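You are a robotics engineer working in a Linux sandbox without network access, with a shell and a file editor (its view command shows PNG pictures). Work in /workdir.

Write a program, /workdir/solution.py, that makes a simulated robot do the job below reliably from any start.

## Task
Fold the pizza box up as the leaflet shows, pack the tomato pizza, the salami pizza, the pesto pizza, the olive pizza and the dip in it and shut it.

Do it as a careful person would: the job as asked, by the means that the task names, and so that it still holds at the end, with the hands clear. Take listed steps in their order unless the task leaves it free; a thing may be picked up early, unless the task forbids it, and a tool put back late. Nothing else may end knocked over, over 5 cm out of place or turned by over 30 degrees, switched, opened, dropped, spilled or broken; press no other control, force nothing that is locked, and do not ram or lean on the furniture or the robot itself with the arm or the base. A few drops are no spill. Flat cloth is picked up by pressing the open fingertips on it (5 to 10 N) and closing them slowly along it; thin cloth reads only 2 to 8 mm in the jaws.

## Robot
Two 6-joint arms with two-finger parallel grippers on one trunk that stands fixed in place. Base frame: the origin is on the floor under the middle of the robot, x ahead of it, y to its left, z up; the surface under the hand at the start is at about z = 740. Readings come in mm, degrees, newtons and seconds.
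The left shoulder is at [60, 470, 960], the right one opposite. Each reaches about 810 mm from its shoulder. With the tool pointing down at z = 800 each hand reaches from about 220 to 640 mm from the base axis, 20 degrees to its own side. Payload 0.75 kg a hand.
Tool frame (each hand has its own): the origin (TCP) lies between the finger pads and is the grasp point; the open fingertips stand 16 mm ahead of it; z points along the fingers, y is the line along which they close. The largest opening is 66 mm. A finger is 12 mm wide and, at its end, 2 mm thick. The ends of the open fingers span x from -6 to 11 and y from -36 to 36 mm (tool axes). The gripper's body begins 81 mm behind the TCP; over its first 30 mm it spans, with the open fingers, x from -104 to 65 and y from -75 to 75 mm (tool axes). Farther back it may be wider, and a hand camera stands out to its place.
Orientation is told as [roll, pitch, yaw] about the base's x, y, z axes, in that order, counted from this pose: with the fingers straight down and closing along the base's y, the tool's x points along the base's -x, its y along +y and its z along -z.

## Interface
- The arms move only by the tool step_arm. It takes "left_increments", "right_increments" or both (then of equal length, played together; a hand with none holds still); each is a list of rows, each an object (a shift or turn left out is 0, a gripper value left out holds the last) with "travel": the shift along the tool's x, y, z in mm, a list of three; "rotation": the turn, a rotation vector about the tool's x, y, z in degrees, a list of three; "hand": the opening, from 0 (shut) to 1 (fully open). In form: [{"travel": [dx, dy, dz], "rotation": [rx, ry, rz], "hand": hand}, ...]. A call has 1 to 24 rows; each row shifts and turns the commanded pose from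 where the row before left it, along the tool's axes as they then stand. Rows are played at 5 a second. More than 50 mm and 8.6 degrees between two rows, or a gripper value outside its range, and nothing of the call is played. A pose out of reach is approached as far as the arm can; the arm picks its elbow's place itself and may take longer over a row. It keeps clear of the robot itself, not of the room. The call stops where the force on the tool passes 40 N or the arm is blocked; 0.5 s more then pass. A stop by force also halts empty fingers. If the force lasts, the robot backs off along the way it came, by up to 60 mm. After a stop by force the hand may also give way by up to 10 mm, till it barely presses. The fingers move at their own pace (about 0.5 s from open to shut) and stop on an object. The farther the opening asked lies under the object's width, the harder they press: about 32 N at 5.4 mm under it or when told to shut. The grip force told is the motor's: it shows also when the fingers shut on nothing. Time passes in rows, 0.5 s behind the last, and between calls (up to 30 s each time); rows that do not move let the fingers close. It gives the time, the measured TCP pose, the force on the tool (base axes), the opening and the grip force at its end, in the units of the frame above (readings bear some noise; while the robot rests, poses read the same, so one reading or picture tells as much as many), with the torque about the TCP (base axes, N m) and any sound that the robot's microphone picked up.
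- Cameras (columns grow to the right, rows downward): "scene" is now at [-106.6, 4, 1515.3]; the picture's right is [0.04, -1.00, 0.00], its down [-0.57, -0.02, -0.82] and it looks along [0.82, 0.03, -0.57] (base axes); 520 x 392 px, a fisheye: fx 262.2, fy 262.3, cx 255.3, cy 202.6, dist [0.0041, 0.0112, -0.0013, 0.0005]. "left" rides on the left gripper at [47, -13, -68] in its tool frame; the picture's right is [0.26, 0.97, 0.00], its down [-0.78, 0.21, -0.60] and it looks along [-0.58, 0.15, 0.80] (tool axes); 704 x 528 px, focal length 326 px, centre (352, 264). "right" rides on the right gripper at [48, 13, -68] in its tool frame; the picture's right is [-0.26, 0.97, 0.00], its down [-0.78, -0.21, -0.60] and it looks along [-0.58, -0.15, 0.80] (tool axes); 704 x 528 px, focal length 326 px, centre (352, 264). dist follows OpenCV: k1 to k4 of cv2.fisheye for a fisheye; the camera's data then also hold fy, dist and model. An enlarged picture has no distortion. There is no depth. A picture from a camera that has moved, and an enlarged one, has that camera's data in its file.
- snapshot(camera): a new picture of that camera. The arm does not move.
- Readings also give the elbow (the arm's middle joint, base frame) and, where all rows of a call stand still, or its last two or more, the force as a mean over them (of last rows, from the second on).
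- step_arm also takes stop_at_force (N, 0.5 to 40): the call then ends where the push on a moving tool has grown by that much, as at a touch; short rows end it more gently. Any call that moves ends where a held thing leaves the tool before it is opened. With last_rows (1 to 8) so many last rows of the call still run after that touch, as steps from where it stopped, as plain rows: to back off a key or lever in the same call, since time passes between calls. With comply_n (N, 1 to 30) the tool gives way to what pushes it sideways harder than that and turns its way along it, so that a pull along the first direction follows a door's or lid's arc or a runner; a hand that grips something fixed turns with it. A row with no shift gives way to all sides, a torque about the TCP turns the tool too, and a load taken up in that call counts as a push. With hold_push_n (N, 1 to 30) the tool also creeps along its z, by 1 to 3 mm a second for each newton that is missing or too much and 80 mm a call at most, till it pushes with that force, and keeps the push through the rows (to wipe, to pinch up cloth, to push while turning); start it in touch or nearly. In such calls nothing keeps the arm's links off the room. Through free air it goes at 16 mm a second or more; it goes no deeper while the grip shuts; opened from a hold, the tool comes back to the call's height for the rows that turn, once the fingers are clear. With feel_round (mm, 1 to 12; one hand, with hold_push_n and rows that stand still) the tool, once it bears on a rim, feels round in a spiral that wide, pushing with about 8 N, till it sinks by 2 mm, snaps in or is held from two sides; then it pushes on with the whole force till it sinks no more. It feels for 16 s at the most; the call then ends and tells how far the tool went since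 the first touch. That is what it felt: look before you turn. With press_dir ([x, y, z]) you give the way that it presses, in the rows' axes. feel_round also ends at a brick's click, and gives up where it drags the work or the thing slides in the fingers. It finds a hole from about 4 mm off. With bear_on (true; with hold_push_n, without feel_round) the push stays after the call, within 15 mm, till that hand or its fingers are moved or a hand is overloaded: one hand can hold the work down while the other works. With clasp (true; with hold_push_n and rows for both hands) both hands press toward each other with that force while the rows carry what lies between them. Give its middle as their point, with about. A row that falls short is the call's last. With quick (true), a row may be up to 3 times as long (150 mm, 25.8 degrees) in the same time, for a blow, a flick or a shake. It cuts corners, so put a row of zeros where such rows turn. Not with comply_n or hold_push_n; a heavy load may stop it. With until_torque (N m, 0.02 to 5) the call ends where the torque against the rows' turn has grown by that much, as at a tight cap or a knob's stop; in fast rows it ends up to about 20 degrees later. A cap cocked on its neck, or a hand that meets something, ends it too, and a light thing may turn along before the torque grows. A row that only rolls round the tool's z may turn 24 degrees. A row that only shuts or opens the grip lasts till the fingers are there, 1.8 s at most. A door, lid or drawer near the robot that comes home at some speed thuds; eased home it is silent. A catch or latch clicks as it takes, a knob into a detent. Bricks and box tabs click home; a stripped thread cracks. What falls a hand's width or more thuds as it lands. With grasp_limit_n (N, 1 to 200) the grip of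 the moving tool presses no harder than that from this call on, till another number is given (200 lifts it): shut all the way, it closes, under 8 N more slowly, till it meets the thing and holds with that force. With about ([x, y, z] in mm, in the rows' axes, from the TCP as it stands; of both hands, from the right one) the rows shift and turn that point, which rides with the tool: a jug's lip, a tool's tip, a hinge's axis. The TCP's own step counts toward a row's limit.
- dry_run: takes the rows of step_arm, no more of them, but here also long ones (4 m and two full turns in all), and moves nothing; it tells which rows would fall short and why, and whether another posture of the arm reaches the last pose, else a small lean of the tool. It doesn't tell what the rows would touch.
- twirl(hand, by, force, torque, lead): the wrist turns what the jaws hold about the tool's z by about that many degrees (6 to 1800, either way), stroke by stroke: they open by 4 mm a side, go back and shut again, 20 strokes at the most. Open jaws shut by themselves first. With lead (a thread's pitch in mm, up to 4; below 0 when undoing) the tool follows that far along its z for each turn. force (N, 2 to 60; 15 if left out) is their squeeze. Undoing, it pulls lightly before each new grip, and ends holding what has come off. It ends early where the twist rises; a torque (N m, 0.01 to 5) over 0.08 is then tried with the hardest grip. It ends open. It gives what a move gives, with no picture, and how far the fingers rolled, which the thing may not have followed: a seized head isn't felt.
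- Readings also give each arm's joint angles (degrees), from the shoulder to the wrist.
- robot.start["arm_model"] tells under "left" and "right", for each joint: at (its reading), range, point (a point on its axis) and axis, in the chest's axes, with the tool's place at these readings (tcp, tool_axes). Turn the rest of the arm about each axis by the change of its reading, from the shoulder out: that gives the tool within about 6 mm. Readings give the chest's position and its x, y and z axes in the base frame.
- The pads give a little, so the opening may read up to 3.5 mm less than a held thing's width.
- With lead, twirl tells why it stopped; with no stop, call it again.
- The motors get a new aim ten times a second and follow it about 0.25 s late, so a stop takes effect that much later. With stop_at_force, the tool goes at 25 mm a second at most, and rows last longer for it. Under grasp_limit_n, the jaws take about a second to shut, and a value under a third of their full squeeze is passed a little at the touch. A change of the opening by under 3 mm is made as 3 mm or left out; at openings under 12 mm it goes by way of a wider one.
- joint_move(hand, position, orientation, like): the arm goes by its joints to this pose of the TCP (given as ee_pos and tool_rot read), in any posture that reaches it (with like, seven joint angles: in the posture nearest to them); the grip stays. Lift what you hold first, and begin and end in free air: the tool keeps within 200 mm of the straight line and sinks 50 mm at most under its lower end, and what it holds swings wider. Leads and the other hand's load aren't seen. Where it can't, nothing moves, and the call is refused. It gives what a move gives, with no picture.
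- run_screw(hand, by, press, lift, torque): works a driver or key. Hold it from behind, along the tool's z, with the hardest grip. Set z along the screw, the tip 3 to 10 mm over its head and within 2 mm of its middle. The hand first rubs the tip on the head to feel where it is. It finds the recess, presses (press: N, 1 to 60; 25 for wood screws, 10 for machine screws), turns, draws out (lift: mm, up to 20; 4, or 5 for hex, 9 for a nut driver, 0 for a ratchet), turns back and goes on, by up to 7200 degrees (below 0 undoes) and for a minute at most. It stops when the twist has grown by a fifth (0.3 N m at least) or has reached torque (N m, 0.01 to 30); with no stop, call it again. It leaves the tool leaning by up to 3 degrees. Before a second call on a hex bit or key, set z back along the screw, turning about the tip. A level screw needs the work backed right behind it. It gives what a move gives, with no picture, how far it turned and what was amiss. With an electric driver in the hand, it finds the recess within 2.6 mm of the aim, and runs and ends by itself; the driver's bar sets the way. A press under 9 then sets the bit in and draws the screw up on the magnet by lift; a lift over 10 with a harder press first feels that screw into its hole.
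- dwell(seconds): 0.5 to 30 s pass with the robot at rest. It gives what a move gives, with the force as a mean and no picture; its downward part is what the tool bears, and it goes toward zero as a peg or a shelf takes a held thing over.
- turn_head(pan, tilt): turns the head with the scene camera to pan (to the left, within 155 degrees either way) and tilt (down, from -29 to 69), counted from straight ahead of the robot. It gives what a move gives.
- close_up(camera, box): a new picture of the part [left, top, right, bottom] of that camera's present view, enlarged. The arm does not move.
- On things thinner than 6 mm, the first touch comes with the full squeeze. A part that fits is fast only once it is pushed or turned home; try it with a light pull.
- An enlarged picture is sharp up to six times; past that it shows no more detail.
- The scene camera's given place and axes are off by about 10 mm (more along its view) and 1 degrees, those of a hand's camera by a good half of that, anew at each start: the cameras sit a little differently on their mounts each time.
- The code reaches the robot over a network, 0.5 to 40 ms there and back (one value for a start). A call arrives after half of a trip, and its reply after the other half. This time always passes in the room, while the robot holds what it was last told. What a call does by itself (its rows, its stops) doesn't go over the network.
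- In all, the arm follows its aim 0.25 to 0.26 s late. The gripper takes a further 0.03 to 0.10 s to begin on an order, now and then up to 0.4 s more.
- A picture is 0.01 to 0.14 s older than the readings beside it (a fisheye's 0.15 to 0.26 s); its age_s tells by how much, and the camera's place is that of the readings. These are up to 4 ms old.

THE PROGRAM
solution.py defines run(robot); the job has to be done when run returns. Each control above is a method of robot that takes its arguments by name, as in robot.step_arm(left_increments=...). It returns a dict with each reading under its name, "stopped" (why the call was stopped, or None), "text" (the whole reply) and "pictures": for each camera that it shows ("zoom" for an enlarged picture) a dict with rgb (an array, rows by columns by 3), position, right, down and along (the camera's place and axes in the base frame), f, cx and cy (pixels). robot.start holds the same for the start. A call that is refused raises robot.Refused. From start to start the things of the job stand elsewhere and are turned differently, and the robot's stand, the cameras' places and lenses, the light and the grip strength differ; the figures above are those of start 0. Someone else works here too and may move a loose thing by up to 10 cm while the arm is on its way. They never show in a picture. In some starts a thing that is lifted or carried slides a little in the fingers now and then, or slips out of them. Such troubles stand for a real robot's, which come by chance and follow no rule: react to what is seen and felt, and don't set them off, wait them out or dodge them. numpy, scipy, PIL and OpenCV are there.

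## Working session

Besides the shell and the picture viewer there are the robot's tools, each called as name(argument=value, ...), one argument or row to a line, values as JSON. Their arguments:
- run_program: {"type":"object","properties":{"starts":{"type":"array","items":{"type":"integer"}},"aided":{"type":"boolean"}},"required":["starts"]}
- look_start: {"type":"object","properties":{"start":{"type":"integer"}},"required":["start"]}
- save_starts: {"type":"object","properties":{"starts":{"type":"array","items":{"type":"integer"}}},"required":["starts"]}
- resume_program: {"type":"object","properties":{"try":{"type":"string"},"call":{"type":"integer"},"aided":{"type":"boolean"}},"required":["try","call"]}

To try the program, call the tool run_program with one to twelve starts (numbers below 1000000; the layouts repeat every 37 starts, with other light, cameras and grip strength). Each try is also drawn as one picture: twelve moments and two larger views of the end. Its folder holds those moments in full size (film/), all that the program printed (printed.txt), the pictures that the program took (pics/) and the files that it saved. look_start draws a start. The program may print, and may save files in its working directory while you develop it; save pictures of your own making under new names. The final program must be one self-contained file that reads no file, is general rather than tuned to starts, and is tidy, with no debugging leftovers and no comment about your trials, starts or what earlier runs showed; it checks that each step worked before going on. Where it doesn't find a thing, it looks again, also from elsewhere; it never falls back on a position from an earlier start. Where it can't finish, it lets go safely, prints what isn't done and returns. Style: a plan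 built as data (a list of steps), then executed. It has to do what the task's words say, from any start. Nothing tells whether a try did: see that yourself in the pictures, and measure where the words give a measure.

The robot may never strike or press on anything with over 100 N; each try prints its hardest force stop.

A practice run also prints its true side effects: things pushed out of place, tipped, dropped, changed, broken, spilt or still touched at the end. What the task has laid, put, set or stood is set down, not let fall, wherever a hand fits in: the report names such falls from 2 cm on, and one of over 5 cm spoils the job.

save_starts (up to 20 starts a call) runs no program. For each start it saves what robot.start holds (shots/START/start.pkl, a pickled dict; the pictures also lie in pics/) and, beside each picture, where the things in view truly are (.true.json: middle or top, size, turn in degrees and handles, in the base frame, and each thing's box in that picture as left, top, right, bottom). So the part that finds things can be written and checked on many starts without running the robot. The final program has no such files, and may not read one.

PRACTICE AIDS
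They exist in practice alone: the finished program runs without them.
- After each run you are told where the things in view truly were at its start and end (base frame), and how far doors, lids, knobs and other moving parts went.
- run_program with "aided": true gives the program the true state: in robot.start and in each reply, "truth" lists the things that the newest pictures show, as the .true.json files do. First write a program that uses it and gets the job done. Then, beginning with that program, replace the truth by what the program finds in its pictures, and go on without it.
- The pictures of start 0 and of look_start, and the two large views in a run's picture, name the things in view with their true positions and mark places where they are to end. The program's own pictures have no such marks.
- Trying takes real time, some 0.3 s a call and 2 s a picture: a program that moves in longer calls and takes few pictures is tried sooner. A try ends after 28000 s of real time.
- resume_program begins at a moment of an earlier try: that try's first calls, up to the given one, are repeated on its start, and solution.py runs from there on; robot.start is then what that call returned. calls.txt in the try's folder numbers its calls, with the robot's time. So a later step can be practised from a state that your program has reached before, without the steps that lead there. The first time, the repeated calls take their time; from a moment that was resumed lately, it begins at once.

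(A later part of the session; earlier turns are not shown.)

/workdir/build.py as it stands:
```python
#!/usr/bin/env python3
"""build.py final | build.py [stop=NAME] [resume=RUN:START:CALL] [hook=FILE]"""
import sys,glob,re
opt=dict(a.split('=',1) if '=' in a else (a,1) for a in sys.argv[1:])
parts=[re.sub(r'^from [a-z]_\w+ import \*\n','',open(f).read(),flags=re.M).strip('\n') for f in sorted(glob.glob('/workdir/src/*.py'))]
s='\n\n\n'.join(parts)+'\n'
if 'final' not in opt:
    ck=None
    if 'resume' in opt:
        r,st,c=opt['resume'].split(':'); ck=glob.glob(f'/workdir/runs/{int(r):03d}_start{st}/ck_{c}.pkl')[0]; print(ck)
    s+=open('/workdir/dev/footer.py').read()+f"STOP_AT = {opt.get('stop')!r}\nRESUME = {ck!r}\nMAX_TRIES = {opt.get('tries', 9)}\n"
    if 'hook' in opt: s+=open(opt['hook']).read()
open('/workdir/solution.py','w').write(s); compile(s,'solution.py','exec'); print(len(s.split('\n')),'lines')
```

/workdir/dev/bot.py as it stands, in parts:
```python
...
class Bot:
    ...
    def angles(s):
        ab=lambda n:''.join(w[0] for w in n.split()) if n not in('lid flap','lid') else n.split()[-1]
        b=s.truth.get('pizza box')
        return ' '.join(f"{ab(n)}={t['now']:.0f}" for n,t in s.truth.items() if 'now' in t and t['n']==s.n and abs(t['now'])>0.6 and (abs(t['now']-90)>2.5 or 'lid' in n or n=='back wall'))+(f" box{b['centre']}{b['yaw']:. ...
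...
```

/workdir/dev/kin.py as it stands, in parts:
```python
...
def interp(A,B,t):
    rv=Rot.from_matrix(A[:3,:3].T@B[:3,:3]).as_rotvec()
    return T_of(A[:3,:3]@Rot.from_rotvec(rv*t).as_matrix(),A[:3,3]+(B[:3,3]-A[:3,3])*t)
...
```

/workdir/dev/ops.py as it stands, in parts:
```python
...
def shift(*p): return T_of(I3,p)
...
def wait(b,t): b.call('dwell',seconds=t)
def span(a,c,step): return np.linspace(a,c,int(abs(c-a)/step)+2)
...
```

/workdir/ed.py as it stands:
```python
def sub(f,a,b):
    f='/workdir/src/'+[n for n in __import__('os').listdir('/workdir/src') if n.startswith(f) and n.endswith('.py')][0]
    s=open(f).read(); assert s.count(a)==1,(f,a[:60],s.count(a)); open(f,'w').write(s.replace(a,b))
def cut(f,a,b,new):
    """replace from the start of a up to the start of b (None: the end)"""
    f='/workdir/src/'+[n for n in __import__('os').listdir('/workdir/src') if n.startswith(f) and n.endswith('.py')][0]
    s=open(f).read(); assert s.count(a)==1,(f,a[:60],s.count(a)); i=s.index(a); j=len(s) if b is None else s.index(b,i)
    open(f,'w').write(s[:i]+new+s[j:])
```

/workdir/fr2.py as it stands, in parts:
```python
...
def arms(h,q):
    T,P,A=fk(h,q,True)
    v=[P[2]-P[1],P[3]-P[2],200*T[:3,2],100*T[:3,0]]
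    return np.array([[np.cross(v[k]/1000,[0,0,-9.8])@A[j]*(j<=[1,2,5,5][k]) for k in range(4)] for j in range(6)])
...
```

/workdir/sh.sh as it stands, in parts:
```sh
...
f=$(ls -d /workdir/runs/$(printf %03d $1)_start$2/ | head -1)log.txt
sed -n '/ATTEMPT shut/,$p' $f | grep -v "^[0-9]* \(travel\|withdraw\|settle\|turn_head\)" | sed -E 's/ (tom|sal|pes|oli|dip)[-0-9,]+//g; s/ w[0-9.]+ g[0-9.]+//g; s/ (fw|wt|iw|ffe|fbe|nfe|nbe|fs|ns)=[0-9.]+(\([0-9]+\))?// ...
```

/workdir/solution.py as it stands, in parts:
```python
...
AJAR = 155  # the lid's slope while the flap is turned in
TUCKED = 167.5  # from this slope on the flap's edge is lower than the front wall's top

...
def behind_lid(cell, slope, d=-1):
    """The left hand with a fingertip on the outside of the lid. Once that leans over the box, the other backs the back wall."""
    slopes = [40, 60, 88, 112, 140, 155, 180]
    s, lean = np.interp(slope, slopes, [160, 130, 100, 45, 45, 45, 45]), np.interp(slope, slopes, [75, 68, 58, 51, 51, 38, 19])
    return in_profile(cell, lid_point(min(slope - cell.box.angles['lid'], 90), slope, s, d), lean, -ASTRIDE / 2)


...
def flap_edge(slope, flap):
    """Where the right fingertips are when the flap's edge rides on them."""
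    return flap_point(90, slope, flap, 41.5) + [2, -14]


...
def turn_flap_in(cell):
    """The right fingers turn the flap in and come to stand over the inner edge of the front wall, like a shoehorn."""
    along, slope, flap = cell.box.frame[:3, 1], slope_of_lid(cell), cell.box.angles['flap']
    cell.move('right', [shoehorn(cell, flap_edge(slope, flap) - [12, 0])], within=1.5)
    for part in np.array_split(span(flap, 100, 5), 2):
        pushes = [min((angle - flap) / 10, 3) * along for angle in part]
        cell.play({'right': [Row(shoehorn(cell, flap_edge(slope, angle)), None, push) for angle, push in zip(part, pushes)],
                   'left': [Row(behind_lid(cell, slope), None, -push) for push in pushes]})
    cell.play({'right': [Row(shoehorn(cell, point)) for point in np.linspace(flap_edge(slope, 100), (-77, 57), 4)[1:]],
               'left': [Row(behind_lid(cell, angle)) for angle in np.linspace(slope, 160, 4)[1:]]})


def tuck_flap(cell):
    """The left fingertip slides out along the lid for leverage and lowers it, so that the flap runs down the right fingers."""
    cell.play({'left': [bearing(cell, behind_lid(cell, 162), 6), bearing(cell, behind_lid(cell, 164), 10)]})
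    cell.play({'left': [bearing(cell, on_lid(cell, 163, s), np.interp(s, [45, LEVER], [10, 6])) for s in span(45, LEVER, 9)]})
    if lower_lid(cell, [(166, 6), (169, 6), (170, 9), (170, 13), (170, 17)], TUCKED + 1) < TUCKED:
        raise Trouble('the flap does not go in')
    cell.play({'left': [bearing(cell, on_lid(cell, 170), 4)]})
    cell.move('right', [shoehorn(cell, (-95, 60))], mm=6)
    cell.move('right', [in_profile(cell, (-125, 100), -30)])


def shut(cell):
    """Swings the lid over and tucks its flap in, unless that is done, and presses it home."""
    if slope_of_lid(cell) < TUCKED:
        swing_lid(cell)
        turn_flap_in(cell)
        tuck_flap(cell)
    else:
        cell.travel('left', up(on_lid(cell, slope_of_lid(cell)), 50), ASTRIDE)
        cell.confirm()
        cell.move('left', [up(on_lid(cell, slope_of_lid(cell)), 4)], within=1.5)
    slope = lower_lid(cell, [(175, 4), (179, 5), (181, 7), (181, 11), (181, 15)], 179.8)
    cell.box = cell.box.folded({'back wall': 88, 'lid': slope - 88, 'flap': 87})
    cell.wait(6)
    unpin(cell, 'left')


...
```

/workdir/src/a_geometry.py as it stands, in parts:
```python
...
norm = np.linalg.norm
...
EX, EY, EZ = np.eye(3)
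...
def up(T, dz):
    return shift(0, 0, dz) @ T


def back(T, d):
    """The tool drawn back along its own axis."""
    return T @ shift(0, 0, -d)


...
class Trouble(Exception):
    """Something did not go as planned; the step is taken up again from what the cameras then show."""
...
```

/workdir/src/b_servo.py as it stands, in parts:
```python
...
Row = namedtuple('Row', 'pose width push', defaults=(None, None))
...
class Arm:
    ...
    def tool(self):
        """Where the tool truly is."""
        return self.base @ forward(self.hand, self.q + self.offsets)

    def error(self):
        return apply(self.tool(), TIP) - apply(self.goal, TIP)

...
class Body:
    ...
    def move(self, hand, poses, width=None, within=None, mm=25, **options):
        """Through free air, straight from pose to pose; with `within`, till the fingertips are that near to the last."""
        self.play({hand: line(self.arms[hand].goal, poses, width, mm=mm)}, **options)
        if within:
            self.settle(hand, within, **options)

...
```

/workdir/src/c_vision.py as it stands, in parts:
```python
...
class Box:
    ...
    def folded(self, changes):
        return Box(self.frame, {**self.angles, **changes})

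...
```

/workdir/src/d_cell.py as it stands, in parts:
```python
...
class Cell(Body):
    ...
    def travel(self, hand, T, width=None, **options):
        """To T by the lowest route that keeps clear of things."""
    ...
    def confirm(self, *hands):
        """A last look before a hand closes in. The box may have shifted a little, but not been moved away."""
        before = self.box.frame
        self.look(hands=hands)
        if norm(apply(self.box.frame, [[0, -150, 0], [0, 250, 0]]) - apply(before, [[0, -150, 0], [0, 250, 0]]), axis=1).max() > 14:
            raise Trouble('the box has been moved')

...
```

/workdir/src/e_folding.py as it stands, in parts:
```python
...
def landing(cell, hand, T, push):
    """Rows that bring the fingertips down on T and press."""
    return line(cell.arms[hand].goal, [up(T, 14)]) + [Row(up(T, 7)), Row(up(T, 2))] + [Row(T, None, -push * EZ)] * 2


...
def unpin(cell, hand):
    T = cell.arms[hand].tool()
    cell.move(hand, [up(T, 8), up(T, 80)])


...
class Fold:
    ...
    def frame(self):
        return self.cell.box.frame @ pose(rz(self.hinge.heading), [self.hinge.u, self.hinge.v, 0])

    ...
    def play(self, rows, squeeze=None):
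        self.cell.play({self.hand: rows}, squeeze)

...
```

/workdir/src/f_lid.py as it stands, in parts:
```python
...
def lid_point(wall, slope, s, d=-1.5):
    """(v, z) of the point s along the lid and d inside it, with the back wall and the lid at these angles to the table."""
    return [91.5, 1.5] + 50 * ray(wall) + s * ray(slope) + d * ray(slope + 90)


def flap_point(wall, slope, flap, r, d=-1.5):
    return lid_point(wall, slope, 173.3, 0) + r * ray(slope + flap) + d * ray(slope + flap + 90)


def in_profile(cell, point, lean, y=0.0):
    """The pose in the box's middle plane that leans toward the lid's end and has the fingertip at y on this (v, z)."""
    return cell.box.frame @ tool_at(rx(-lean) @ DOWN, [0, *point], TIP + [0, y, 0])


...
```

```bash
cd /workdir && for d in runs/09[5-9]_* runs/10[0-6]_*; do if grep -q "tuck_flap" $d/log.txt 2>/dev/null; then echo "== $d"; grep "tuck_flap\|RESULT.*shut" $d/log.txt | sed -E 's/ (tom|sal|pes|oli|dip)[-0-9,]+//g; s/ w[0-9.]+ g[0-9.]+//g; s/ (fw|wt|iw|ffe|fbe|nfe|nbe|fs|ns)=[0-9.]+(\([0-9]+\))?//g' | grep -v "tuck_flap r:" | cut -c1-130 | tail -8; fi; done | head -150
```

```text
== runs/097_start2
881 tuck_flap l:e[ 2.8 -3.5  5.6] F[-0.  2. -0.] r:e[-1.1  0.5  0.4] F[-2. -4.  1.] lid=59 flap=51 box338,-34,741,4,0 
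882 tuck_flap l:e[ 3.2 -3.5  7.6] F[-1.  5.  3.] r:e[-0.1  0.2 -1.3] F[-2. -6.  0.] lid=56 flap=87 box339,-35,741,5,0 
883 tuck_flap l:e[ 3.2 -4.   8.5] F[-3.  5.  7.] r:e[-0.1  0.6 -0.5] F[ 1. -2.  1.] lid=60 flap=93 
884 tuck_flap l:e[ 3.4 -3.6  8.3] F[-2.  4. 16.] lid=63 flap=96 
885 tuck_flap l:e[ 3.4 -4.1  7.9] F[-2.  5. 15.] lid=68 flap=102 
886 tuck_flap l:e[ 3.6 -4.6  8.2] F[-1.  4. 15.] lid=70 flap=105 
899 ==== RESULT 865 shut the box bw=88(87) lid=92(94) flap=56(85) ok t112
== runs/098_start0
913 tuck_flap l:e[ 1.8 -2.6  3.2] F[-0.  1.  1.] r:e[-1.1  0.5 -0.1] F[-2. -4.  1.] lid=60 flap=60 box335,-41,741,3,0 
914 tuck_flap l:e[ 1.8 -2.6  4.2] F[-0.  6.  4.] r:e[-0.9 -0.5 -1.1] F[-2. -5.  1.] lid=59 flap=92 box336,-42,741,3,0 
915 tuck_flap l:e[ 1.9 -2.4  5.3] F[-3.  4.  4.] r:e[-0.3  1.7  1. ] F[ 1. -2.  2.] lid=63 flap=97 
916 tuck_flap l:e[ 2.1 -2.6  4.5] F[ 0.  4. 16.] lid=67 flap=101 
917 tuck_flap l:e[ 2.  -2.6  5.4] F[-2.  5. 17.] lid=70 flap=104 
918 tuck_flap l:e[ 1.2 -0.3 -2.2] F[-1.  2. 14.] flap=105 box335,-42,741,3,0 
919 tuck_flap l:e[-0.8  0.7 -2.6] F[ 3. -2.  1.] bw=86 lid=87 flap=95 box334,-39,741,3,0 
932 ==== RESULT 897 shut the box bw=88(87) lid=92(94) flap=59(85) ok t1834
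== runs/098_start1
800 tuck_flap l:e[ 1.8 -1.2  2.5] F[-1.  3. -0.] r:e[ 0.3 -0.4 -1.8] F[-2. -4.  1.] lid=62 flap=60 box344,-34,741,2,0 
801 tuck_flap l:e[ 2.1 -1.9  4.4] F[-1.  4.  1.] r:e[ 0.4 -0.4 -1.7] F[-2. -4.  0.] lid=60 flap=93 box345,-35,741,2,0 
802 tuck_flap l:e[ 1.6 -2.   4.7] F[-2.  5.  5.] r:e[ 0.4  1.3 -1.1] F[ 1. -1.  1.] lid=64 flap=98 
803 tuck_flap l:e[ 1.7 -2.1  4.4] F[-3.  6. 16.] lid=68 flap=101 
804 tuck_flap l:e[ 1.6 -1.   1.8] F[-1.  6. 16.] bw=88 lid=77 flap=103 
805 tuck_flap l:e[ 1.1 -0.2 -3.1] F[-1.  4. 14.] flap=104 
806 tuck_flap l:e[ 0.7 -0.3 -2.8] F[ 3. -1.  3.] bw=87 lid=88 flap=97 box344,-33,741,2,0 
819 ==== RESULT 787 shut the box bw=89(87) lid=91(94) flap=59(85) ok t1668
== runs/098_start3
868 tuck_flap l:e[ 2.7 -2.3  5.7] F[1. 4. 1.] r:e[-1.3 -1.1  1. ] F[-1. -5.  1.] lid=58 flap=90 box340,-39,741,3,0 
869 tuck_flap l:e[ 2.6 -1.7  6. ] F[-2.  5.  6.] r:e[-1.3  0.1  1.4] F[ 1. -2.  1.] lid=62 flap=94 
870 tuck_flap l:e[ 2.7 -1.6  7.5] F[-3.  6. 16.] lid=64 flap=96 
871 tuck_flap l:e[ 2.8 -1.8  8.2] F[-2.  6. 19.] lid=67 flap=100 
872 tuck_flap l:e[ 2.5 -1.2  4.9] F[-2.  5. 18.] bw=88 lid=77 flap=104 
873 tuck_flap l:e[-1.6  3.7 -8.2] F[ 1.  2. 13.] bw=90 flap=84 box338,-34,741,4,0 
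874 tuck_flap l:e[-3.3  2.8 -6. ] F[ 2. -3. -1.]  
887 ==== RESULT 850 shut the box bw=89(87) lid=91(94) flap=54(84) ok t1788
== runs/098_start4
849 tuck_flap l:e[ 1.6 -0.5  3. ] F[2. 1. 0.] r:e[-1.6 -0.1 -0.8] F[-2. -3.  1.] lid=60 flap=55 box337,-38,741,2,0 
850 tuck_flap l:e[ 1.3 -1.7  5.1] F[-0.  4.  0.] r:e[-1.6 -1.  -1.4] F[-2. -5.  1.] lid=58 flap=88 box337,-39,741,2,0 
851 tuck_flap l:e[ 1.5 -2.1  5.9] F[-3.  7.  7.] r:e[-1.5 -0.2 -1.4] F[ 1. -2.  0.] lid=62 flap=93 
852 tuck_flap l:e[ 1.1 -2.4  4.5] F[-2.  4. 15.] lid=68 flap=99 
853 tuck_flap l:e[ 1.3 -2.4  5.3] F[-2.  5. 17.] lid=71 flap=101 
854 tuck_flap l:e[-0.5  1.6 -5.3] F[-0.  3. 13.] flap=90 box336,-37,741,2,0 
855 tuck_flap l:e[-2.3  1.7 -5. ] F[ 2. -3. -0.] bw=92 flap=89 box336,-36,741,2,0 
868 ==== RESULT 834 shut the box bw=90(87) lid=90(94) flap=59(85) ok t1754
== runs/099_start10
851 tuck_flap l:e[ 2.  -2.1  6.2] F[0. 5. 2.] r:e[-1.1 -1.5 -0.2] F[-2. -6.  0.] lid=56 flap=85 box337,-40,741,2,0 
852 tuck_flap l:e[ 1.9 -2.6  6.9] F[-2.  5.  6.] r:e[-0.8  0.5  0.9] F[ 1. -2.  0.] lid=60 flap=90 box337,-40,741,3,0 
853 tuck_flap l:e[ 2.3 -1.9  8.4] F[-3.  8. 19.] lid=62 
854 tuck_flap l:e[ 2.1 -2.5  7. ] F[-2.  6. 18.] lid=68 flap=98 
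855 tuck_flap l:e[ 2.  -2.8  6.4] F[-1.  5. 18.] bw=90 lid=72 flap=101 
856 tuck_flap l:e[-2.8  3.7 -9.1] F[-1.  3. 14.] bw=91 flap=85 box335,-36,741,3,0 
857 tuck_flap l:e[-3.5  3.3 -7.6] F[ 2. -3. -2.]  
870 ==== RESULT 834 shut the box bw=88(87) lid=90(94) flap=60(85) ok t1555
== runs/099_start11
839 tuck_flap l:e[ 1.8 -0.5  2.9] F[-1.  6.  2.] r:e[-1.4 -0.6 -1.2] F[-3. -5.  1.] lid=60 flap=92 box341,-35,741,4,0 
840 tuck_flap l:e[ 2.5 -1.2  4.2] F[-2.  5.  4.] r:e[-0.   1.   1.1] F[ 1. -1.  2.] lid=64 flap=94 
841 tuck_flap l:e[ 2.3 -0.9  4.5] F[-1.  6. 14.] lid=68 flap=96 
842 tuck_flap l:e[ 2.4 -0.7  6.8] F[-5. 12. 20.]  
843 tuck_flap l:e[ 2.4 -1.5  3.8] F[-2.  5. 18.] lid=75 flap=102 
844 tuck_flap l:e[ 0.6  1.6 -4.7] F[ 2.  0. 13.] flap=89 box341,-34,741,4,0 
845 tuck_flap l:e[-2.4  1.7 -5.5] F[ 3. -3. -1.] box340,-34,741,4,0 
858 ==== RESULT 822 shut the box bw=90(87) lid=89(95) flap=88(85) ok t1513
== runs/099_start12
824 tuck_flap l:e[ 2.  -0.9  6.2] F[-1.  4.  3.] r:e[-0.2 -0.4  1.3] F[ 1. -2.  1.] bw=88 lid=65 
825 tuck_flap l:e[ 1.8 -2.5  7.9] F[-2.  4. 14.] bw=90 lid=64 flap=89 
826 tuck_flap l:e[ 2.1 -2.6  7.4] F[-2.  6. 19.] lid=69 flap=93 
827 tuck_flap l:e[ 2.5 -3.1  9.6] F[-4.  9. 23.]  
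828 tuck_flap l:e[ 2.1 -2.5  8.9] F[-3.  7. 24.] lid=70 flap=94 
829 tuck_flap l:e[-2.7  2.7 -8.5] F[-1.  5. 18.] flap=85 box338,-33,741,3,0 
830 tuck_flap l:e[-2.8  0.7 -6.2] F[ 2. -2. -2.]  
843 ==== RESULT 806 shut the box bw=89(87) lid=90(95) flap=57(85) ok t1465
== runs/099_start5
843 tuck_flap l:e[ 2.2 -1.3  3.2] F[ 0.  2. -1.] r:e[-1.1 -0.1 -1.7] F[-2. -3.  1.] lid=60 flap=52 
844 tuck_flap l:e[ 3.1 -2.9  6.4] F[0. 6. 1.] r:e[-1.  -0.9 -1.3] F[-3. -5.  1.] lid=57 flap=86 box337,-36,741,4,0 
845 tuck_flap l:e[ 2.8 -3.   6.6] F[-2.  5.  6.] r:e[-1.1  1.3 -1.6] F[ 0. -2.  0.] bw=91 lid=61 flap=91 
846 tuck_flap l:e[ 3.1 -3.   5.1] F[-1.  4. 14.] lid=67 flap=96 
847 tuck_flap l:e[ 3.  -3.1  6.7] F[-3.  7. 20.] lid=68 flap=98 
848 tuck_flap l:e[ 2.1 -1.  -4.7] F[-1.  4. 14.] 
849 tuck_flap l:e[ 0.  -0.4 -4.5] F[ 2. -2. -2.] flap=95 box337,-35,741,4,0 
862 ==== RESULT 827 shut the box bw=87(87) lid=92(95) flap=56(85) ok t1531
== runs/099_start7
885 tuck_flap l:e[ 2.8 -2.6  6.7] F[-1.  5.  2.] r:e[ 0.7 -0.9 -0.1] F[-2. -5.  0.] lid=57 flap=88 
886 tuck_flap l:e[ 2.6 -1.6  6.7] F[-2.  4.  5.] r:e[0.3 0.6 1.1] F[ 2. -1.  1.] bw=89 lid=62 flap=89 box337,-43,741,3,0 
887 tuck_flap l:e[ 2.7 -1.9  8.6] F[-5.  8. 18.] bw=90 
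888 tuck_flap l:e[ 2.5 -2.   7.3] F[-4.  6. 19.] bw=89 lid=69 flap=96 
889 tuck_flap l:e[ 2.6 -3.1  7.4] F[-3.  6. 21.] bw=90 lid=70 flap=100 
890 tuck_flap l:e[-1.3  3.6 -8.6] F[-0.  5. 13.] bw=91 flap=85 box335,-39,741,3,0 
891 tuck_flap l:e[-1.3  1.9 -6.3] F[ 3. -4. -2.]  
904 ==== RESULT 867 shut the box bw=87(87) lid=93(94) flap=56(85) ok t1628
== runs/099_start8
1001 tuck_flap l:e[ 1.  -1.6  1.6] F[-0.  4.  2.] r:e[-1.5  1.1  0.2] F[-3. -4.  2.] lid=64 flap=64 box350,-57,741,1,0 
1002 tuck_flap l:e[ 1.  -1.9  1.9] F[-1.  4. -0.] r:e[-1.3  0.1  0. ] F[-3. -4.  2.] flap=97 
1003 tuck_flap l:e[ 1.1 -1.3  2.5] F[-2.  5.  2.] r:e[-1.1  1.4  0.9] F[ 0. -0.  2.] bw=88 lid=70 flap=96 
1004 tuck_flap l:e[ 1.2 -2.1  4.2] F[-2.  6. 14.] bw=90 
1005 tuck_flap l:e[ 1.1 -1.9  0.9] F[0. 3. 9.] bw=88 lid=79 flap=99 
1006 tuck_flap l:e[-1.7  2.  -8.6] F[-1.  4. 12.] flap=85 box350,-56,741,1,0 
1007 tuck_flap l:e[-3.6  1.8 -8.6] F[ 2. -3. -2.]  
1023 ==== RESULT 987 shut the box bw=82(87) lid=100(95) flap=48(85) ok t1825
== runs/100_start15
959 tuck_flap l:e[ -4.6   3.5 -10.6] F[-3.  2.  2.] r:e[-0.7  2.8  4.7] F[-2. -4.  4.]  
961 tuck_flap l:e[-3.6  2.  -5.4] F[-5.  6.  4.]  
975 ==== RESULT 942 shut the box bw=53(nan) lid=56(nan) flap=24(nan)  t1909
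992 tuck_flap l:e[-3.   0.4 -8.2] F[ 0. -1.  2.] r:e[-3.   3.7  3. ] F[-2. -2.  0.]  
993 tuck_flap l:e[-3.7  0.8 -9.9] F[-0.  2.  2.] r:e[-0.9  1.5  3.3] F[-2. -6.  5.]  
994 tuck_flap l:e[ -4.    2.1 -10.7] F[-1.  3.  2.] r:e[-1.2  2.4  4.6] F[-2. -4.  4.]  
996 tuck_flap l:e[-2.5  1.  -5.5] F[-5.  7.  5.]  
1010 ==== RESULT 975 shut the box bw=53(nan) lid=57(nan) flap=21(nan)  t1983
== runs/100_start16
976 tuck_flap l:e[ -4.    3.3 -11.1] F[-3.  4.  2.] r:e[2.1 2.1 4.2] F[-3. -7.  4.]  
978 tuck_flap l:e[-3.   1.9 -5.8] F[-6.  7.  7.]  
992 ==== RESULT 960 shut the box bw=52(nan) lid=58(nan) flap=24(nan)  t1918
1008 tuck_flap l:e[-3.3  1.2 -8.2] F[ 2. -0.  2.] r:e[-0.8  2.4  1.2] F[-2. -3.  2.]  
1009 tuck_flap l:e[ -4.2   2.1 -10. ] F[0. 3. 2.] r:e[ 1.4 -1.2  3. ] F[-3. -9.  6.]  
1010 tuck_flap l:e[ -5.2   3.8 -11.2] F[-2.  3.  3.] r:e[1.  1.4 3.8] F[-3. -7.  6.]  
1012 tuck_flap l:e[-3.9  2.1 -6.2] F[-5.  7.  7.]  
1026 ==== RESULT 992 shut the box bw=54(nan) lid=55(nan) flap=26(nan)  t1992
== runs/100_start17
950 tuck_flap l:e[ -5.    4.8 -10.3] F[-3.  4.  2.] r:e[3.2 1.7 4.3] F[-2. -7.  4.]  
952 tuck_flap l:e[-4.3  3.6 -5.6] F[-5.  9.  7.]  
966 ==== RESULT 931 shut the box bw=53(nan) lid=57(nan) flap=23(nan)  t1880
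981 tuck_flap l:e[-5.1  1.1 -7.4] F[1. 0. 1.] r:e[-0.2  2.9  1.9] F[-2. -3.  1.]  
982 tuck_flap l:e[-5.7  2.7 -9.2] F[-2.  1.  1.] r:e[1.7 1.6 3.4] F[-2. -6.  4.]  
983 tuck_flap l:e[ -5.5   4.5 -10.1] F[-2.  3.  1.] r:e[1.5 3.2 4.2] F[-3. -3.  5.]  
985 tuck_flap l:e[-4.1  3.  -5.3] F[-4.  7.  5.]  
999 ==== RESULT 966 shut the box bw=53(nan) lid=57(nan) flap=24(nan)  t1954
== runs/100_start6
972 tuck_flap l:e[ -5.6   3.6 -11.1] F[-2.  4.  1.] r:e[-0.3  1.7  3.7] F[-0. -5.  7.]  
974 tuck_flap l:e[-4.2  2.8 -6. ] F[-4.  7.  4.]  
988 ==== RESULT 956 shut the box bw=53(nan) lid=57(nan) flap=23(nan)  t1891
1004 tuck_flap l:e[-5.8  0.1 -8.4] F[0. 0. 1.] r:e[-2.2  3.6  1.1] F[-2. -3.  1.]  
1005 tuck_flap l:e[-6.3  0.7 -9.9] F[-1.  2.  1.] r:e[-0.5  2.   2.8] F[-3. -6.  4.]  
1006 tuck_flap l:e[ -6.    1.9 -11.3] F[-3.  3.  2.] r:e[-0.5  3.4  3.6] F[-1. -4.  5.]  
1008 tuck_flap l:e[-4.6  0.1 -6. ] F[-3.  4.  4.]  
1022 ==== RESULT 988 shut the box bw=53(nan) lid=56(nan) flap=23(nan)  t1965
== runs/100_start8
996 tuck_flap l:e[ -3.8   4.4 -10.6] F[-2.  4.  3.] r:e[ 1.  -0.1  3.1] F[-3. -8.  8.]  
998 tuck_flap l:e[-2.6  3.5 -5.9] F[-4.  9.  6.]  
1012 ==== RESULT 975 shut the box bw=54(nan) lid=55(nan) flap=25(nan)  t1933
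1029 tuck_flap l:e[-1.4  0.9 -3.8] F[0. 4. 8.] r:e[-4.2 -2.1 -4.2] F[-3. -6. -0.]  
1030 tuck_flap l:e[-1.4  0.9 -3.9] F[-1.  5.  9.] r:e[-3.5 -1.9 -4.5] F[-3. -5. -2.]  
1031 tuck_flap l:e[-1.4  1.  -2.6] F[-4.  6.  8.] r:e[-3.7 -1.5 -4.4] F[-4. -4. -0.]  
1034 tuck_flap l:e[-1.3  1.2 -1.9] F[ 0.  2. -0.]  
1046 ==== RESULT 1012 shut the box bw=90(nan) lid=90(nan) flap=55(nan) ok t2004
== runs/100_start9
859 tuck_flap l:e[ 0.3  0.2 -3.1] F[ 1.  3. 10.] r:e[-0.7  0.2 -0.8] F[-2. -5. -1.]  
860 tuck_flap l:e[ 0.2  0.2 -3.4] F[1. 3. 6.] r:e[-0.8  1.1 -0.4] F[-1. -5.  2.]  
861 tuck_flap l:e[ 0.4  0.4 -2.3] F[-2.  4.  9.] r:e[-0.8  1.2 -0.3] F[-2. -5.  0.]  
864 tuck_flap l:e[0.4 2.2 0.4] F[-1.  6.  2.]  
876 ==== RESULT 845 shut the box bw=89(nan) lid=89(nan) flap=61(nan) ok t1667
```

```bash
cd /workdir && cat src/f_lid.py && sed -n 1,175p src/e_folding.py
```

```text
from e_folding import *


# ---------------------------------------------------------------------------- the lid

ON_FLOOR = (0, -10), 22


def lid_point(wall, slope, s, d=-1.5):
    """(v, z) of the point s along the lid and d inside it, with the back wall and the lid at these angles to the table."""
    return [91.5, 1.5] + 50 * ray(wall) + s * ray(slope) + d * ray(slope + 90)


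def flap_point(wall, slope, flap, r, d=-1.5):
    return lid_point(wall, slope, 173.3, 0) + r * ray(slope + flap) + d * ray(slope + flap + 90)


def in_profile(cell, point, lean, y=0.0):
    """The pose in the box's middle plane that leans toward the lid's end and has the fingertip at y on this (v, z)."""
    return cell.box.frame @ tool_at(rx(-lean) @ DOWN, [0, *point], TIP + [0, y, 0])


def under_flap(cell, wall, load=1.0, d=-1.5, r=26):
    """The left hand with a fingertip under the flap; under load the lid and the flap give a little."""
    point = flap_point(wall, wall + 10 * load, cell.box.angles['flap'] + 10 * load, r, d)
    return in_profile(cell, point, np.interp(wall, [20, 90], [50, 12]), 20)


def lid_needs(cell):
    return [('left', [under_flap(cell, wall) for wall in (0, 20, 45, 70, 90)], 40)]


def raise_lid(cell):
    """A fingertip goes under the lifted flap and carries it up, and the lid and the back wall with it."""
    at, now = partial(under_flap, cell), cell.box.angles['back wall']
    pin(cell, 'right', *ON_FLOOR)
    cell.travel('left', up(at(now, 0, -6, 60), 40), 40)
    cell.move('left', [up(at(now, 0, -6, 52), -8)], within=1.5)
    cell.move('left', [at(now, 0, -6)], mm=8)
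    for part in np.array_split(span(now, 90, 4), 3):
        cell.play({'left': [Row(at(wall, min((wall - now) / 12, 1))) for wall in part]})
    cell.wait(4)
    cell.play({'left': [Row(at(wall, (wall - 30) / 60)) for wall in span(90, 30, 5)]})
    cell.move('left', [at(30, 0) @ shift(0, 15, -45)])
    cell.box = cell.box.folded({'back wall': 45})
    unpin(cell, 'right')


def wing_poses(cell, side):
    """The left hand's poses as it holds a wing by its faces from the lid's free end."""
    name, su = side + ' wing', 1 if side == 'far' else -1

    def at(grip, angle):
        return cell.box.folded({name: angle}).panels()[name] @ grip

    grips = [tool_at(axes([-su * sind(25), -cosd(25), 0], face * EZ), [su * 106, 284, 1.5]) for face in (-1, 1)]
    return easiest(cell, 'left', [partial(at, grip) for grip in grips], span(cell.box.angles[name], 118, 30))


def wing_pinch(cell, side, skew, face, angle):
    """The pose that has one finger on the outside of the lid and one on the outside of the wing."""
    su, half = 1 if side == 'far' else -1, (180 - angle) / 2
    inward = np.array([-su * cosd(half), 0, sind(half)])
    R = axes(sind(skew) * inward - cosd(skew) * EY, face * np.array([su * sind(half), 0, cosd(half)]))
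    point = [su * 82.1, 276, 1.5] + inward * (29 * cosd(half) - 1.5 * sind(half))
    return cell.box.panels()['lid'] @ tool_at(R, point, TIP + 5 * np.sign(R[:, 0] @ inward) * EX)


def pinch_poses(cell, side):
    options = [partial(wing_pinch, cell, side, skew, face) for skew in (28, 22) for face in (-1, 1)]
    return easiest(cell, 'left', options, span(65, 170, 30))


def wing_needs(side, cell):
    now = cell.box.angles[side + ' wing']
    ways = [(pinch_poses(cell, side), max(now, 65), 170)] + [(wing_poses(cell, side), now, 118)] * int(now < 55)
    return [('left', [back(at(start), 50), *map(at, span(start, top, 45))], 30) for at, start, top in ways]


def pinch_wing(cell, side, top, rest):
    """Pinches a standing wing against the lid to `top`, and lets it back to where it will rest."""
    def width(angle):
        return 58 * sind((180 - angle) / 2) + 3 * cosd((180 - angle) / 2)

    at, now = pinch_poses(cell, side), cell.box.angles[side + ' wing']
    if not np.allclose(cell.arms['left'].goal, back(at(now), 50)):
        cell.travel('left', back(at(now), 50), width(now) + 12)
    cell.move('left', [at(now)], within=1.5)
    cell.play({'left': [Row(at(now), width(now) + 5)] + [Row(at(a), width(a)) for a in span(now, top, 6)]}, squeeze=200)
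    cell.wait(6)
    cell.play({'left': [Row(at(a), width(a)) for a in span(top, rest, 7)[1:]] + [Row(at(rest), width(rest) + 12)] * 2})
    cell.move('left', [back(at(rest), 50)])
    cell.box, cell.felt = cell.box.folded({side + ' wing': rest}), [side + ' wing']


def fold_wing(side, cell):
    """A flat wing is turned up by its faces, and then pinched: once to stand it upright and once to set its angle."""
    name = side + ' wing'
    pin(cell, 'right', *ON_FLOOR)
    if cell.box.angles[name] < 55:
        bend(cell, 'left', wing_poses(cell, side), name, 118, 28)
    if cell.box.angles[name] < 78:
        pinch_wing(cell, side, 160, 84)
    top = overbend(cell, name, 167, 85, 184)
    pinch_wing(cell, side, top, 92)
    cell.notes[name] = top
    unpin(cell, 'right')


def flap_poses(cell):
    def at(grip, angle):
        return cell.box.folded({'flap': angle}).panels()['flap'] @ grip

    grips = [tool_at(axes(-EY, face * EZ), [0, 334, 1.5]) for face in (-1, 1)]
    return easiest(cell, 'left', [partial(at, grip) for grip in grips], span(cell.box.angles['flap'], 84, 30))


def flap_needs(cell):
    return [('left', list(map(flap_poses(cell), span(cell.box.angles['flap'], 84, 30))), 24)]


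def fold_flap(cell):
    pin(cell, 'right', *ON_FLOOR)
    bend(cell, 'left', flap_poses(cell), 'flap', 84, 28)
    unpin(cell, 'right')
from d_cell import *


# ---------------------------------------------------------------------------- holding and moving the box

def touch_poses(cell, hand, spots, leans, frames):
    """A map from a place of the box to a pose in which the shut fingers rest on flat card, at the first spot that has room."""
    def pose_at(spot, R, frame):
        return tool_at(R, apply(frame, [*spot, 3]), low_tip(R))

    def merit(at):
        return min(cell.clearance(hand, up(at(cell.box.frame), 12), 0), cell.ease(hand, list(map(at, frames)), 0), 7)

    flat = [spot for spot in spots if cell.box.distance(apply(cell.box.frame, [[*spot, 1.5]]))[0] < 0]
    return max((partial(pose_at, spot, leaning(hand, lean, yaw)) for spot in flat for yaw in (0, 90, -90) for lean in leans), key=merit)


def landing(cell, hand, T, push):
    """Rows that bring the fingertips down on T and press."""
    return line(cell.arms[hand].goal, [up(T, 14)]) + [Row(up(T, 7)), Row(up(T, 2))] + [Row(T, None, -push * EZ)] * 2


def pin(cell, hand, spot, lean):
    """The shut fingers hold the box down."""
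    at = touch_poses(cell, hand, [spot], (lean, lean - 12, lean + 10), [cell.box.frame])
    cell.travel(hand, up(at(cell.box.frame), 90), 0)
    cell.confirm()
    cell.play({hand: landing(cell, hand, at(cell.box.frame), 18)})


def unpin(cell, hand):
    T = cell.arms[hand].tool()
    cell.move(hand, [up(T, 8), up(T, 80)])


def drag(cell, goal):
    """Both hands press on the card with their fingertips, far apart, and slide it. The one that goes farther presses harder."""
    at = {}
    for hand, along in (('right', (-172, -118, -60, -20)), ('left', (210, 170))):
        at[hand] = touch_poses(cell, hand, [(u, v) for v in along for u in (0, 35, 65)], (15, 3), [cell.box.frame, goal])
        cell.travel(hand, up(at[hand](cell.box.frame), 70), 0)
    cell.confirm()
    start = cell.box.frame
    ways = {hand: at[hand](goal)[:3, 3] - at[hand](start)[:3, 3] for hand in at}
    longest = max(map(norm, ways.values())) + 1
    loads = {hand: 10 + 6 * norm(way) / longest for hand, way in ways.items()}
    cell.play({hand: landing(cell, hand, at[hand](start), loads[hand]) for hand in at})
    landed = {hand: shift(*cell.arms[hand].error()) for hand in at}
    pushes = {hand: loads[hand] * (0.45 * way / max(norm(way), 6) - EZ) for hand, way in ways.items()}
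    shares = span(0, 1, 12 / longest)[1:]
    for _ in range(2):
        cell.play({hand: [Row(landed[hand] @ at[hand](between(start, goal, t)), None, pushes[hand]) for t in shares] for hand in at})
        lags = {hand: np.clip(-cell.arms[hand].error(), -5, 5) * [1, 1, 0] for hand in at}
        if max(map(norm, lags.values())) < 2.5:
            break
        pushes, shares = {hand: pushes[hand] + lags[hand] for hand in at}, [1, 1]
    cell.slid_to(goal)
    cell.move_both({hand: [up(cell.arms[hand].tool(), dz) for dz in (6, 70)] for hand in at})


def slide_by_side(cell, goal):
    """The right hand takes a side wall and slides the box. The double front wall would work loose in a grip."""
    grips = [tool_at(leaning('right', 10, 90), [u, -30, 35]) for u in (-86.5, 86.5)]
    grip = max(grips, key=lambda grip: min(cell.ease('right', [frame @ grip for frame in (cell.box.frame, goal)], 24), 15))
    cell.travel('right', up(cell.box.frame @ grip, 60), 24)
    cell.confirm()
    start = cell.box.frame
    cell.move('right', [start @ grip], within=2)
    cell.play({'right': [Row(start @ grip, 0)]}, squeeze=22)
    if not 1 < cell.arms['right'].width < 9:
        raise Trouble('the side wall is not in the fingers')
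    shares = np.linspace(0, 1, steps_between(start, goal, 10, 2) + 1)[1:]
    cell.play({'right': [Row(between(start, goal, t) @ grip, 0, -EZ) for t in shares]}, squeeze=22, carrying=True)
    cell.slid_to(goal)
    cell.play({'right': [Row(goal @ grip, 20, ZERO)] * 2 + line(goal @ grip, [up(goal @ grip, 60)])}, squeeze=200)


# Where the box should lie for a step: the x, y and yaw liked best, how far from that y will do, and the poses needed there.
Place = namedtuple('Place', 'x y yaw leeway needs')


def room(cell, needs, frame):
    """How much the card and the hands have to spare once the box is slid to this frame."""
    move = frame @ inv(cell.box.frame)
    card = apply(move, cell.box.edges())
    spare = cell.free_space(card[card[:, 0] > 400]).min(initial=99) - 1
    if locked(cell):
        spare = min(spare, card[:, 0].min() - DECK_X - 10)
    return spare if spare < -8 else min([spare] + [cell.ease(hand, [move @ T for T in poses], width) for hand, poses, width in needs])


def roomy_frame(cell, place, needs):
    """The frame nearest to the place that leaves room enough, or else the most."""
    offsets = product(range(-72, 41, 4), (0, -20, 20), (0, 3, -3, 6, -6, 9, 12, 15))
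    best, goal = -np.inf, None
    for dx, dy, turn in sorted(offsets, key=lambda d: norm(np.multiply(d, [1, 0.7, 2]))):
        frame = on_table(place.x + dx, place.y + dy, place.yaw + turn)
        spare = room(cell, needs, frame)
        if spare > best + 0.5:
            best, goal = spare, frame
        if best > 8:
            break
    return goal


def put_in_place(cell, place):
    """Slides the box until the hands have room for the step."""
    for _ in range(3):
        needs, here = place.needs(cell), cell.box.frame
        near = abs(here[1, 3] - place.y) < place.leeway and -12 < yaw_of(here) - place.yaw < 18
        spare = room(cell, needs, here)
        if near and spare >= 0:
            return
        goal = roomy_frame(cell, place, needs)
        if (near and spare > room(cell, needs, goal) - 3) or steps_between(here, goal, 4, 2) == 1:
            return
        (slide_by_side if locked(cell) else drag)(cell, goal)
        cell.withdraw(*SIDE)
        cell.look(hands=SIDE)


# ---------------------------------------------------------------------------- folding card that lies on the table

def rest_after(top):
    """The angle that a crease keeps after it has been folded this far."""
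    return 0.65 * (top - 12)


def overbend(cell, name, first, goal, most=178):
    """How far to fold a crease: `first`, and on a later go as much farther as the last one fell short."""
    top = cell.notes[name] + (goal - cell.box.angles[name]) / 0.65 if name in cell.notes else first
    return float(np.clip(top, first, most))


# A crease as one hand works it: the creases that add up to its angle, its place (u, v) and outward direction on the box,
# the panel's length, the opening that pries it, which way the tool's y points, and the length of a narrow strip at its root.
Hinge = namedtuple('Hinge', 'creases hand u v heading length bite sense strip')
FAR_SIDE = Hinge(('far side',), 'right', 86.5, -30, 0, 50, 59, -1, 0)
NEAR_SIDE = Hinge(('near side',), 'right', -86.5, -70, 180, 50, 59, 1, 0)
INNER_WALL = Hinge(('wall top', 'inner wall'), 'right', 0, -141.8, -90, 54.6, 62, -1, 6.6)
FRONT_WALL = Hinge(('front wall',), 'right', 0, -91.7, -90, 0, 0, -1, 0)
FLAP = Hinge(('flap',), 'left', 0, 314.8, 90, 41.5, 54.5, 1, 0)
MOST_ROLL = 42  # a fingertip that is pressed on at a flatter slant can wedge itself in the card


def angle_of(hinge, cell):
    return sum(cell.box.angles[name] for name in hinge.creases)


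class Fold:
    """One hand astride a crease. One fingertip pins the card behind it, the other lifts the panel as the hand rolls over.

    Its frame lies on the table under the crease, with x pointing out along the flat panel.
    """

    def __init__(self, cell, hinge):
        self.cell, self.hinge, self.hand, self.arm = cell, hinge, hinge.hand, cell.arms[hinge.hand]
        self.angle, self.sunk = angle_of(hinge, cell), 0.0

    def frame(self):
        return self.cell.box.frame @ pose(rz(self.hinge.heading), [self.hinge.u, self.hinge.v, 0])

    def axes(self, roll, aside=0):
        return ry(-roll) @ rx(aside) @ axes(-EZ, self.hinge.sense * EX)

    def by_lifter(self, roll, width, x, z, aside=0):
        """The pose with the lifting fingertip x beyond the flat panel's edge and z over the table."""
        R = self.axes(roll, aside)
        return self.frame() @ tool_at(R, [self.hinge.length + x, 0, z], low_tip(R, self.hinge.sense * width / 2))

    def by_pin(self, behind, roll, width, z=3.5):
        """The pose with the pinning fingertip this far behind the crease."""
        R = self.axes(roll)
        z += 1.5 * max(sind(roll), 0) + self.sunk
        return self.frame() @ tool_at(R, [-behind, 0, z], low_tip(R, -self.hinge.sense * width / 2))
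```

```bash
cd /workdir && cp src/h_shutting.py dev/h_shutting_107.py && cat > src/h_shutting.py <<'EOF'
from g_packing import *


# ---------------------------------------------------------------------------- shutting

ASTRIDE = 64  # the opening that spans the lid's crease
LEVER = 54  # how far from that crease the lid is then pressed
AJAR = 155  # the lid's slope while the flap is turned in
TUCKED = 167.5  # from this slope on the flap's edge is lower than the front wall's top


def slope_of_lid(cell):
    return cell.box.angles['back wall'] + cell.box.angles['lid']


def is_shut(cell):
    return slope_of_lid(cell) > 177


def behind_lid(cell, slope, d=-1):
    """The left hand with a fingertip on the outside of the lid. Once that leans over the box, the other backs the back wall."""
    s = np.interp(slope, [40, 60, 88, 112], [160, 130, 100, LEVER])
    lean = np.interp(slope, [40, 60, 88, 112, 140, 155, 180], [75, 68, 58, 51, 51, 38, 19])
    return in_profile(cell, lid_point(min(slope - cell.box.angles['lid'], 90), slope, s, d), lean, -ASTRIDE / 2)


def bearing(cell, slope, down):
    return Row(behind_lid(cell, slope), None, cell.box.frame[:3, :3] @ [0, -3, -down])


def shoehorn(cell, point):
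    return in_profile(cell, point, -32, 1.5)


def flap_edge(slope, flap):
    """Where the right fingertips are when the flap's edge rides on them."""
    return flap_point(90, slope, flap, 41.5) + [2, -14]


def on_front_wall(cell):
    return in_profile(cell, (-89, 53), -45)


def on_lid(cell, dz):
    return in_profile(cell, (-62, 53 + dz), -20)


def shutting_needs(cell):
    return [('left', [behind_lid(cell, slope) for slope in span(slope_of_lid(cell), 171, 20)], ASTRIDE),
            ('right', [on_front_wall(cell), shoehorn(cell, flap_edge(AJAR, 45)), on_lid(cell, 0)], 0)]


def approach_lid(cell):
    """The right hand holds the front wall down, and the left comes up behind the lid."""
    start = slope_of_lid(cell)
    cell.travel('left', back(behind_lid(cell, start, -12), 50), ASTRIDE)
    cell.travel('right', up(on_front_wall(cell), 50), 0)
    cell.confirm()
    cell.play({'right': landing(cell, 'right', on_front_wall(cell), 12)})
    cell.move('left', [behind_lid(cell, start, -12)], within=1.5)


def swing_lid(cell):
    """The left hand brings the lid over, its wings inside the side walls."""
    end = np.clip(slope_of_lid(cell), AJAR, 161)
    for part in np.array_split(span(slope_of_lid(cell), end, 3), 2):
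        cell.move('left', [behind_lid(cell, slope) for slope in part], mm=12)
    cell.box = cell.box.folded({'back wall': 90, 'lid': end - 90})
    cell.move('right', [up(on_front_wall(cell), 6), in_profile(cell, (-128, 65), -40)])


def turn_flap_in(cell):
    """The right fingers turn the flap in and come to stand over the inner edge of the front wall, like a shoehorn."""
    along, slope, flap = cell.box.frame[:3, 1], slope_of_lid(cell), min(cell.box.angles['flap'], 60)
    cell.move('right', [shoehorn(cell, flap_edge(slope, flap) - [12, 0])], within=1.5)
    for part in np.array_split(span(flap, 100, 5), 2):
        pushes = [min((angle - flap) / 10, 3) * along for angle in part]
        cell.play({'right': [Row(shoehorn(cell, flap_edge(slope, angle)), None, push) for angle, push in zip(part, pushes)],
                   'left': [Row(behind_lid(cell, slope), None, -push) for push in pushes]})
    cell.play({'right': [Row(shoehorn(cell, point)) for point in np.linspace(flap_edge(slope, 100), (-77, 57), 4)[1:]],
               'left': [Row(behind_lid(cell, angle)) for angle in np.linspace(slope, 160, 4)[1:]]})


def tuck_flap(cell):
    """The left hand bears down on the lid, harder each time, while the right fingers stroke the flap down into the box."""
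    for slope, down, v in ((164, 8, -77), (168, 10, -77), (171, 12, -77), (171, 15, -76), (171, 18, -75), (171, 21, -73), (171, 24, -71)):
        cell.play({'left': [bearing(cell, slope - 2, down - 4)] * 2 + [bearing(cell, slope, down)] * 3,
                   'right': [Row(shoehorn(cell, (v, z))) for z in (62, 67, 64, 60, 57)]})
        if slope - np.degrees(cell.arms['left'].error()[2] / LEVER) > TUCKED + 1:
            cell.play({'left': [bearing(cell, 170, 5)]})
            return
    raise Trouble('the flap does not go in')


def clear_front(cell):
    cell.move('right', [shoehorn(cell, (-95, 60))], mm=6)
    cell.move('right', [in_profile(cell, (-135, 75), -35)])


def let_lid_back(cell):
    """Both hands give way, so that the lid springs open slowly."""
    cell.move('right', [shift(*cell.box.frame[:3, :3] @ [0, -50, 12]) @ cell.arms['right'].tool()], mm=10)
    cell.box = cell.box.folded({'back wall': 48, 'lid': 38})
    way = [behind_lid(cell, slope) for slope in span(165, 60, 4)]
    nearest = np.argmin([norm((T - cell.arms['left'].tool())[:3, 3]) for T in way])
    cell.move('left', way[nearest:], mm=12)


def shut(cell):
    """Swings the lid over and tucks its flap in, unless that is done, and presses it home."""
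    if slope_of_lid(cell) < TUCKED:
        approach_lid(cell)
        try:
            swing_lid(cell)
            turn_flap_in(cell)
            tuck_flap(cell)
        except Trouble:
            let_lid_back(cell)
            raise
        cell.move('right', [shoehorn(cell, (-95, 60))], mm=6)
        cell.move('right', [in_profile(cell, (-100, 110), -30), on_lid(cell, 45)])
    else:
        cell.travel('right', on_lid(cell, 45), 0)
        cell.confirm()
    cell.play({'right': [Row(on_lid(cell, dz), None, -3 * EZ) for dz in span(45, 0, 5)] + [Row(on_lid(cell, 0), None, -9 * EZ)]})
    cell.box = cell.box.folded({'back wall': 89, 'lid': 92, 'flap': 87})
    cell.wait(5)
    cell.move('left', [back(cell.arms['left'].goal, 80)])
    unpin(cell, 'right')
EOF
python3 - <<'EOF'
from ed import *
cut('h','def clear_front','def let_lid_back','')
EOF
./build.py resume=107:19:898
```

```text
/workdir/runs/107_start19/ck_898.pkl
2316 lines
```

resume_program(
  try="107_start19",
  call=898,
  aided=true,
)

```text
start 19: the program ran to its end; ended at 1570 s after 33 calls; force stops 0; side effects: none; picture: runs/108_start19/film.png
truly, at the start (base frame, mm): pizza box middle [331.0, -119.0, 741.0], turned 13.0 degrees; tomato pizza middle [536.0, 141.0, 759.0], turned -84.0 degrees; pizza box inside top [331.0, -118.0, 743.0], turned 13.0 degrees; salami pizza middle [541.0, 43.0, 759.0], turned -89.0 degrees; pesto pizza middle [546.0, -55.0, 759.0], turned -85.0 degrees; olive pizza middle [550.0, -153.0, 759.0], turned -90.0 degrees; dip middle [555.0, -244.0, 763.0], turned -87.0 degrees; pizza box right lid wing middle [380.0, 129.0, 741.0], turned to 0.0 degrees (shut 90.0, open 0.0); pizza box lid middle [282.0, 104.0, 741.0], turned to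 0.0 degrees (shut 90.0, open 0.0); pizza box right back ear middle [415.0, 18.0, 741.0], turned to 0.0 degrees (shut 90.0, open 0.0); pizza box back wall middle [306.0, -5.0, 741.0], turned to -0.0 degrees (shut 90.0, open 0.0); pizza box front wall middle [357.0, -233.0, 741.0], turned to -0.0 degrees (shut 90.0, open 0.0); pizza box wall top middle [363.0, -261.0, 741.0], turned to -0.0 degrees (shut 90.0, open 0.0); pizza box inner wall middle [369.0, -288.0, 741.0], turned to 0.0 degrees (shut 90.0, open 0.0); pizza box lid flap middle [259.0, 208.0, 741.0], turned to 0.0 degrees (shut 90.0, open 0.0); pizza box left front ear middle [248.0, -258.0, 741.0], turned to -0.0 degrees (shut 90.0, open 0.0)
truly, at the end (base frame, mm): pizza box middle [341.0, -33.0, 741.0], turned 4.0 degrees; battery barrel middle [298.0, -497.0, 783.0], turned -90.0 degrees; pizza box wall top middle [346.0, -122.0, 792.0], turned to 83.7 degrees (shut 90.0, open 0.0); pizza box front wall middle [346.0, -125.0, 767.0], turned to 89.5 degrees (shut 90.0, open 0.0); microphone handle middle [418.0, -507.0, 792.0], turned -90.0 degrees; pizza box left front ear middle [289.0, -125.0, 767.0], turned to 89.6 degrees (shut 90.0, open 0.0); pizza box inner wall middle [346.0, -118.0, 768.0], turned to 95.4 degrees (shut 90.0, open 0.0); pizza box lid flap middle [346.0, -113.0, 764.0], turned to 85.2 degrees (shut 90.0, open 0.0); cell holder middle [298.0, -537.0, 753.0], turned -90.0 degrees; pizza box lid middle [340.0, -26.0, 788.0], turned to 94.5 degrees (shut 90.0, open 0.0); pizza box left side middle [254.0, -39.0, 767.0], turned to 89.6 degrees (shut 90.0, open 0.0); pizza box left lid wing middle [259.0, -34.0, 769.0], turned to 92.7 degrees (shut 90.0, open 0.0); pizza box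 right side middle [427.0, -28.0, 767.0], turned to 89.6 degrees (shut 90.0, open 0.0); pizza box right lid wing middle [421.0, -24.0, 769.0], turned to 94.0 degrees (shut 90.0, open 0.0); six-sided ring middle [448.0, -592.0, 744.0], turned -90.0 degrees; pizza box back wall middle [335.0, 59.0, 767.0], turned to 87.6 degrees (shut 90.0, open 0.0)
truly, parts that move: pizza box right lid wing turns from 90 (shut) to 0 (open) degrees: 0 at the start, -0.2 to 172 on the way, 94 at the end; pizza box lid turns from 90 (shut) to 0 (open) degrees: 0 at the start, -1.3 to 94.6 on the way, 94.5 at the end; pizza box right back ear turns from 90 (shut) to 0 (open) degrees: 0 at the start, -30.9 to 151.8 on the way, 89.5 at the end; pizza box back wall turns from 90 (shut) to 0 (open) degrees: -0 at the start, -0 to 90.5 on the way, 87.6 at the end; pizza box front wall turns from 90 (shut) to 0 (open) degrees: -0 at the start, -0.1 to 90.6 on the way, 89.5 at the end; pizza box wall top turns from 90 (shut) to 0 (open) degrees: -0 at the start, -0.1 to 84.3 on the way, 83.7 at the end; pizza box inner wall turns from 90 (shut) to 0 (open) degrees: 0 at the start, 0 to 127 on the way, 95.4 at the end; pizza box lid flap turns from 90 (shut) to 0 (open) degrees: 0 at the start, 0 to 99.4 on the way, 85.2 at the end
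calls 931 first not done: None
```

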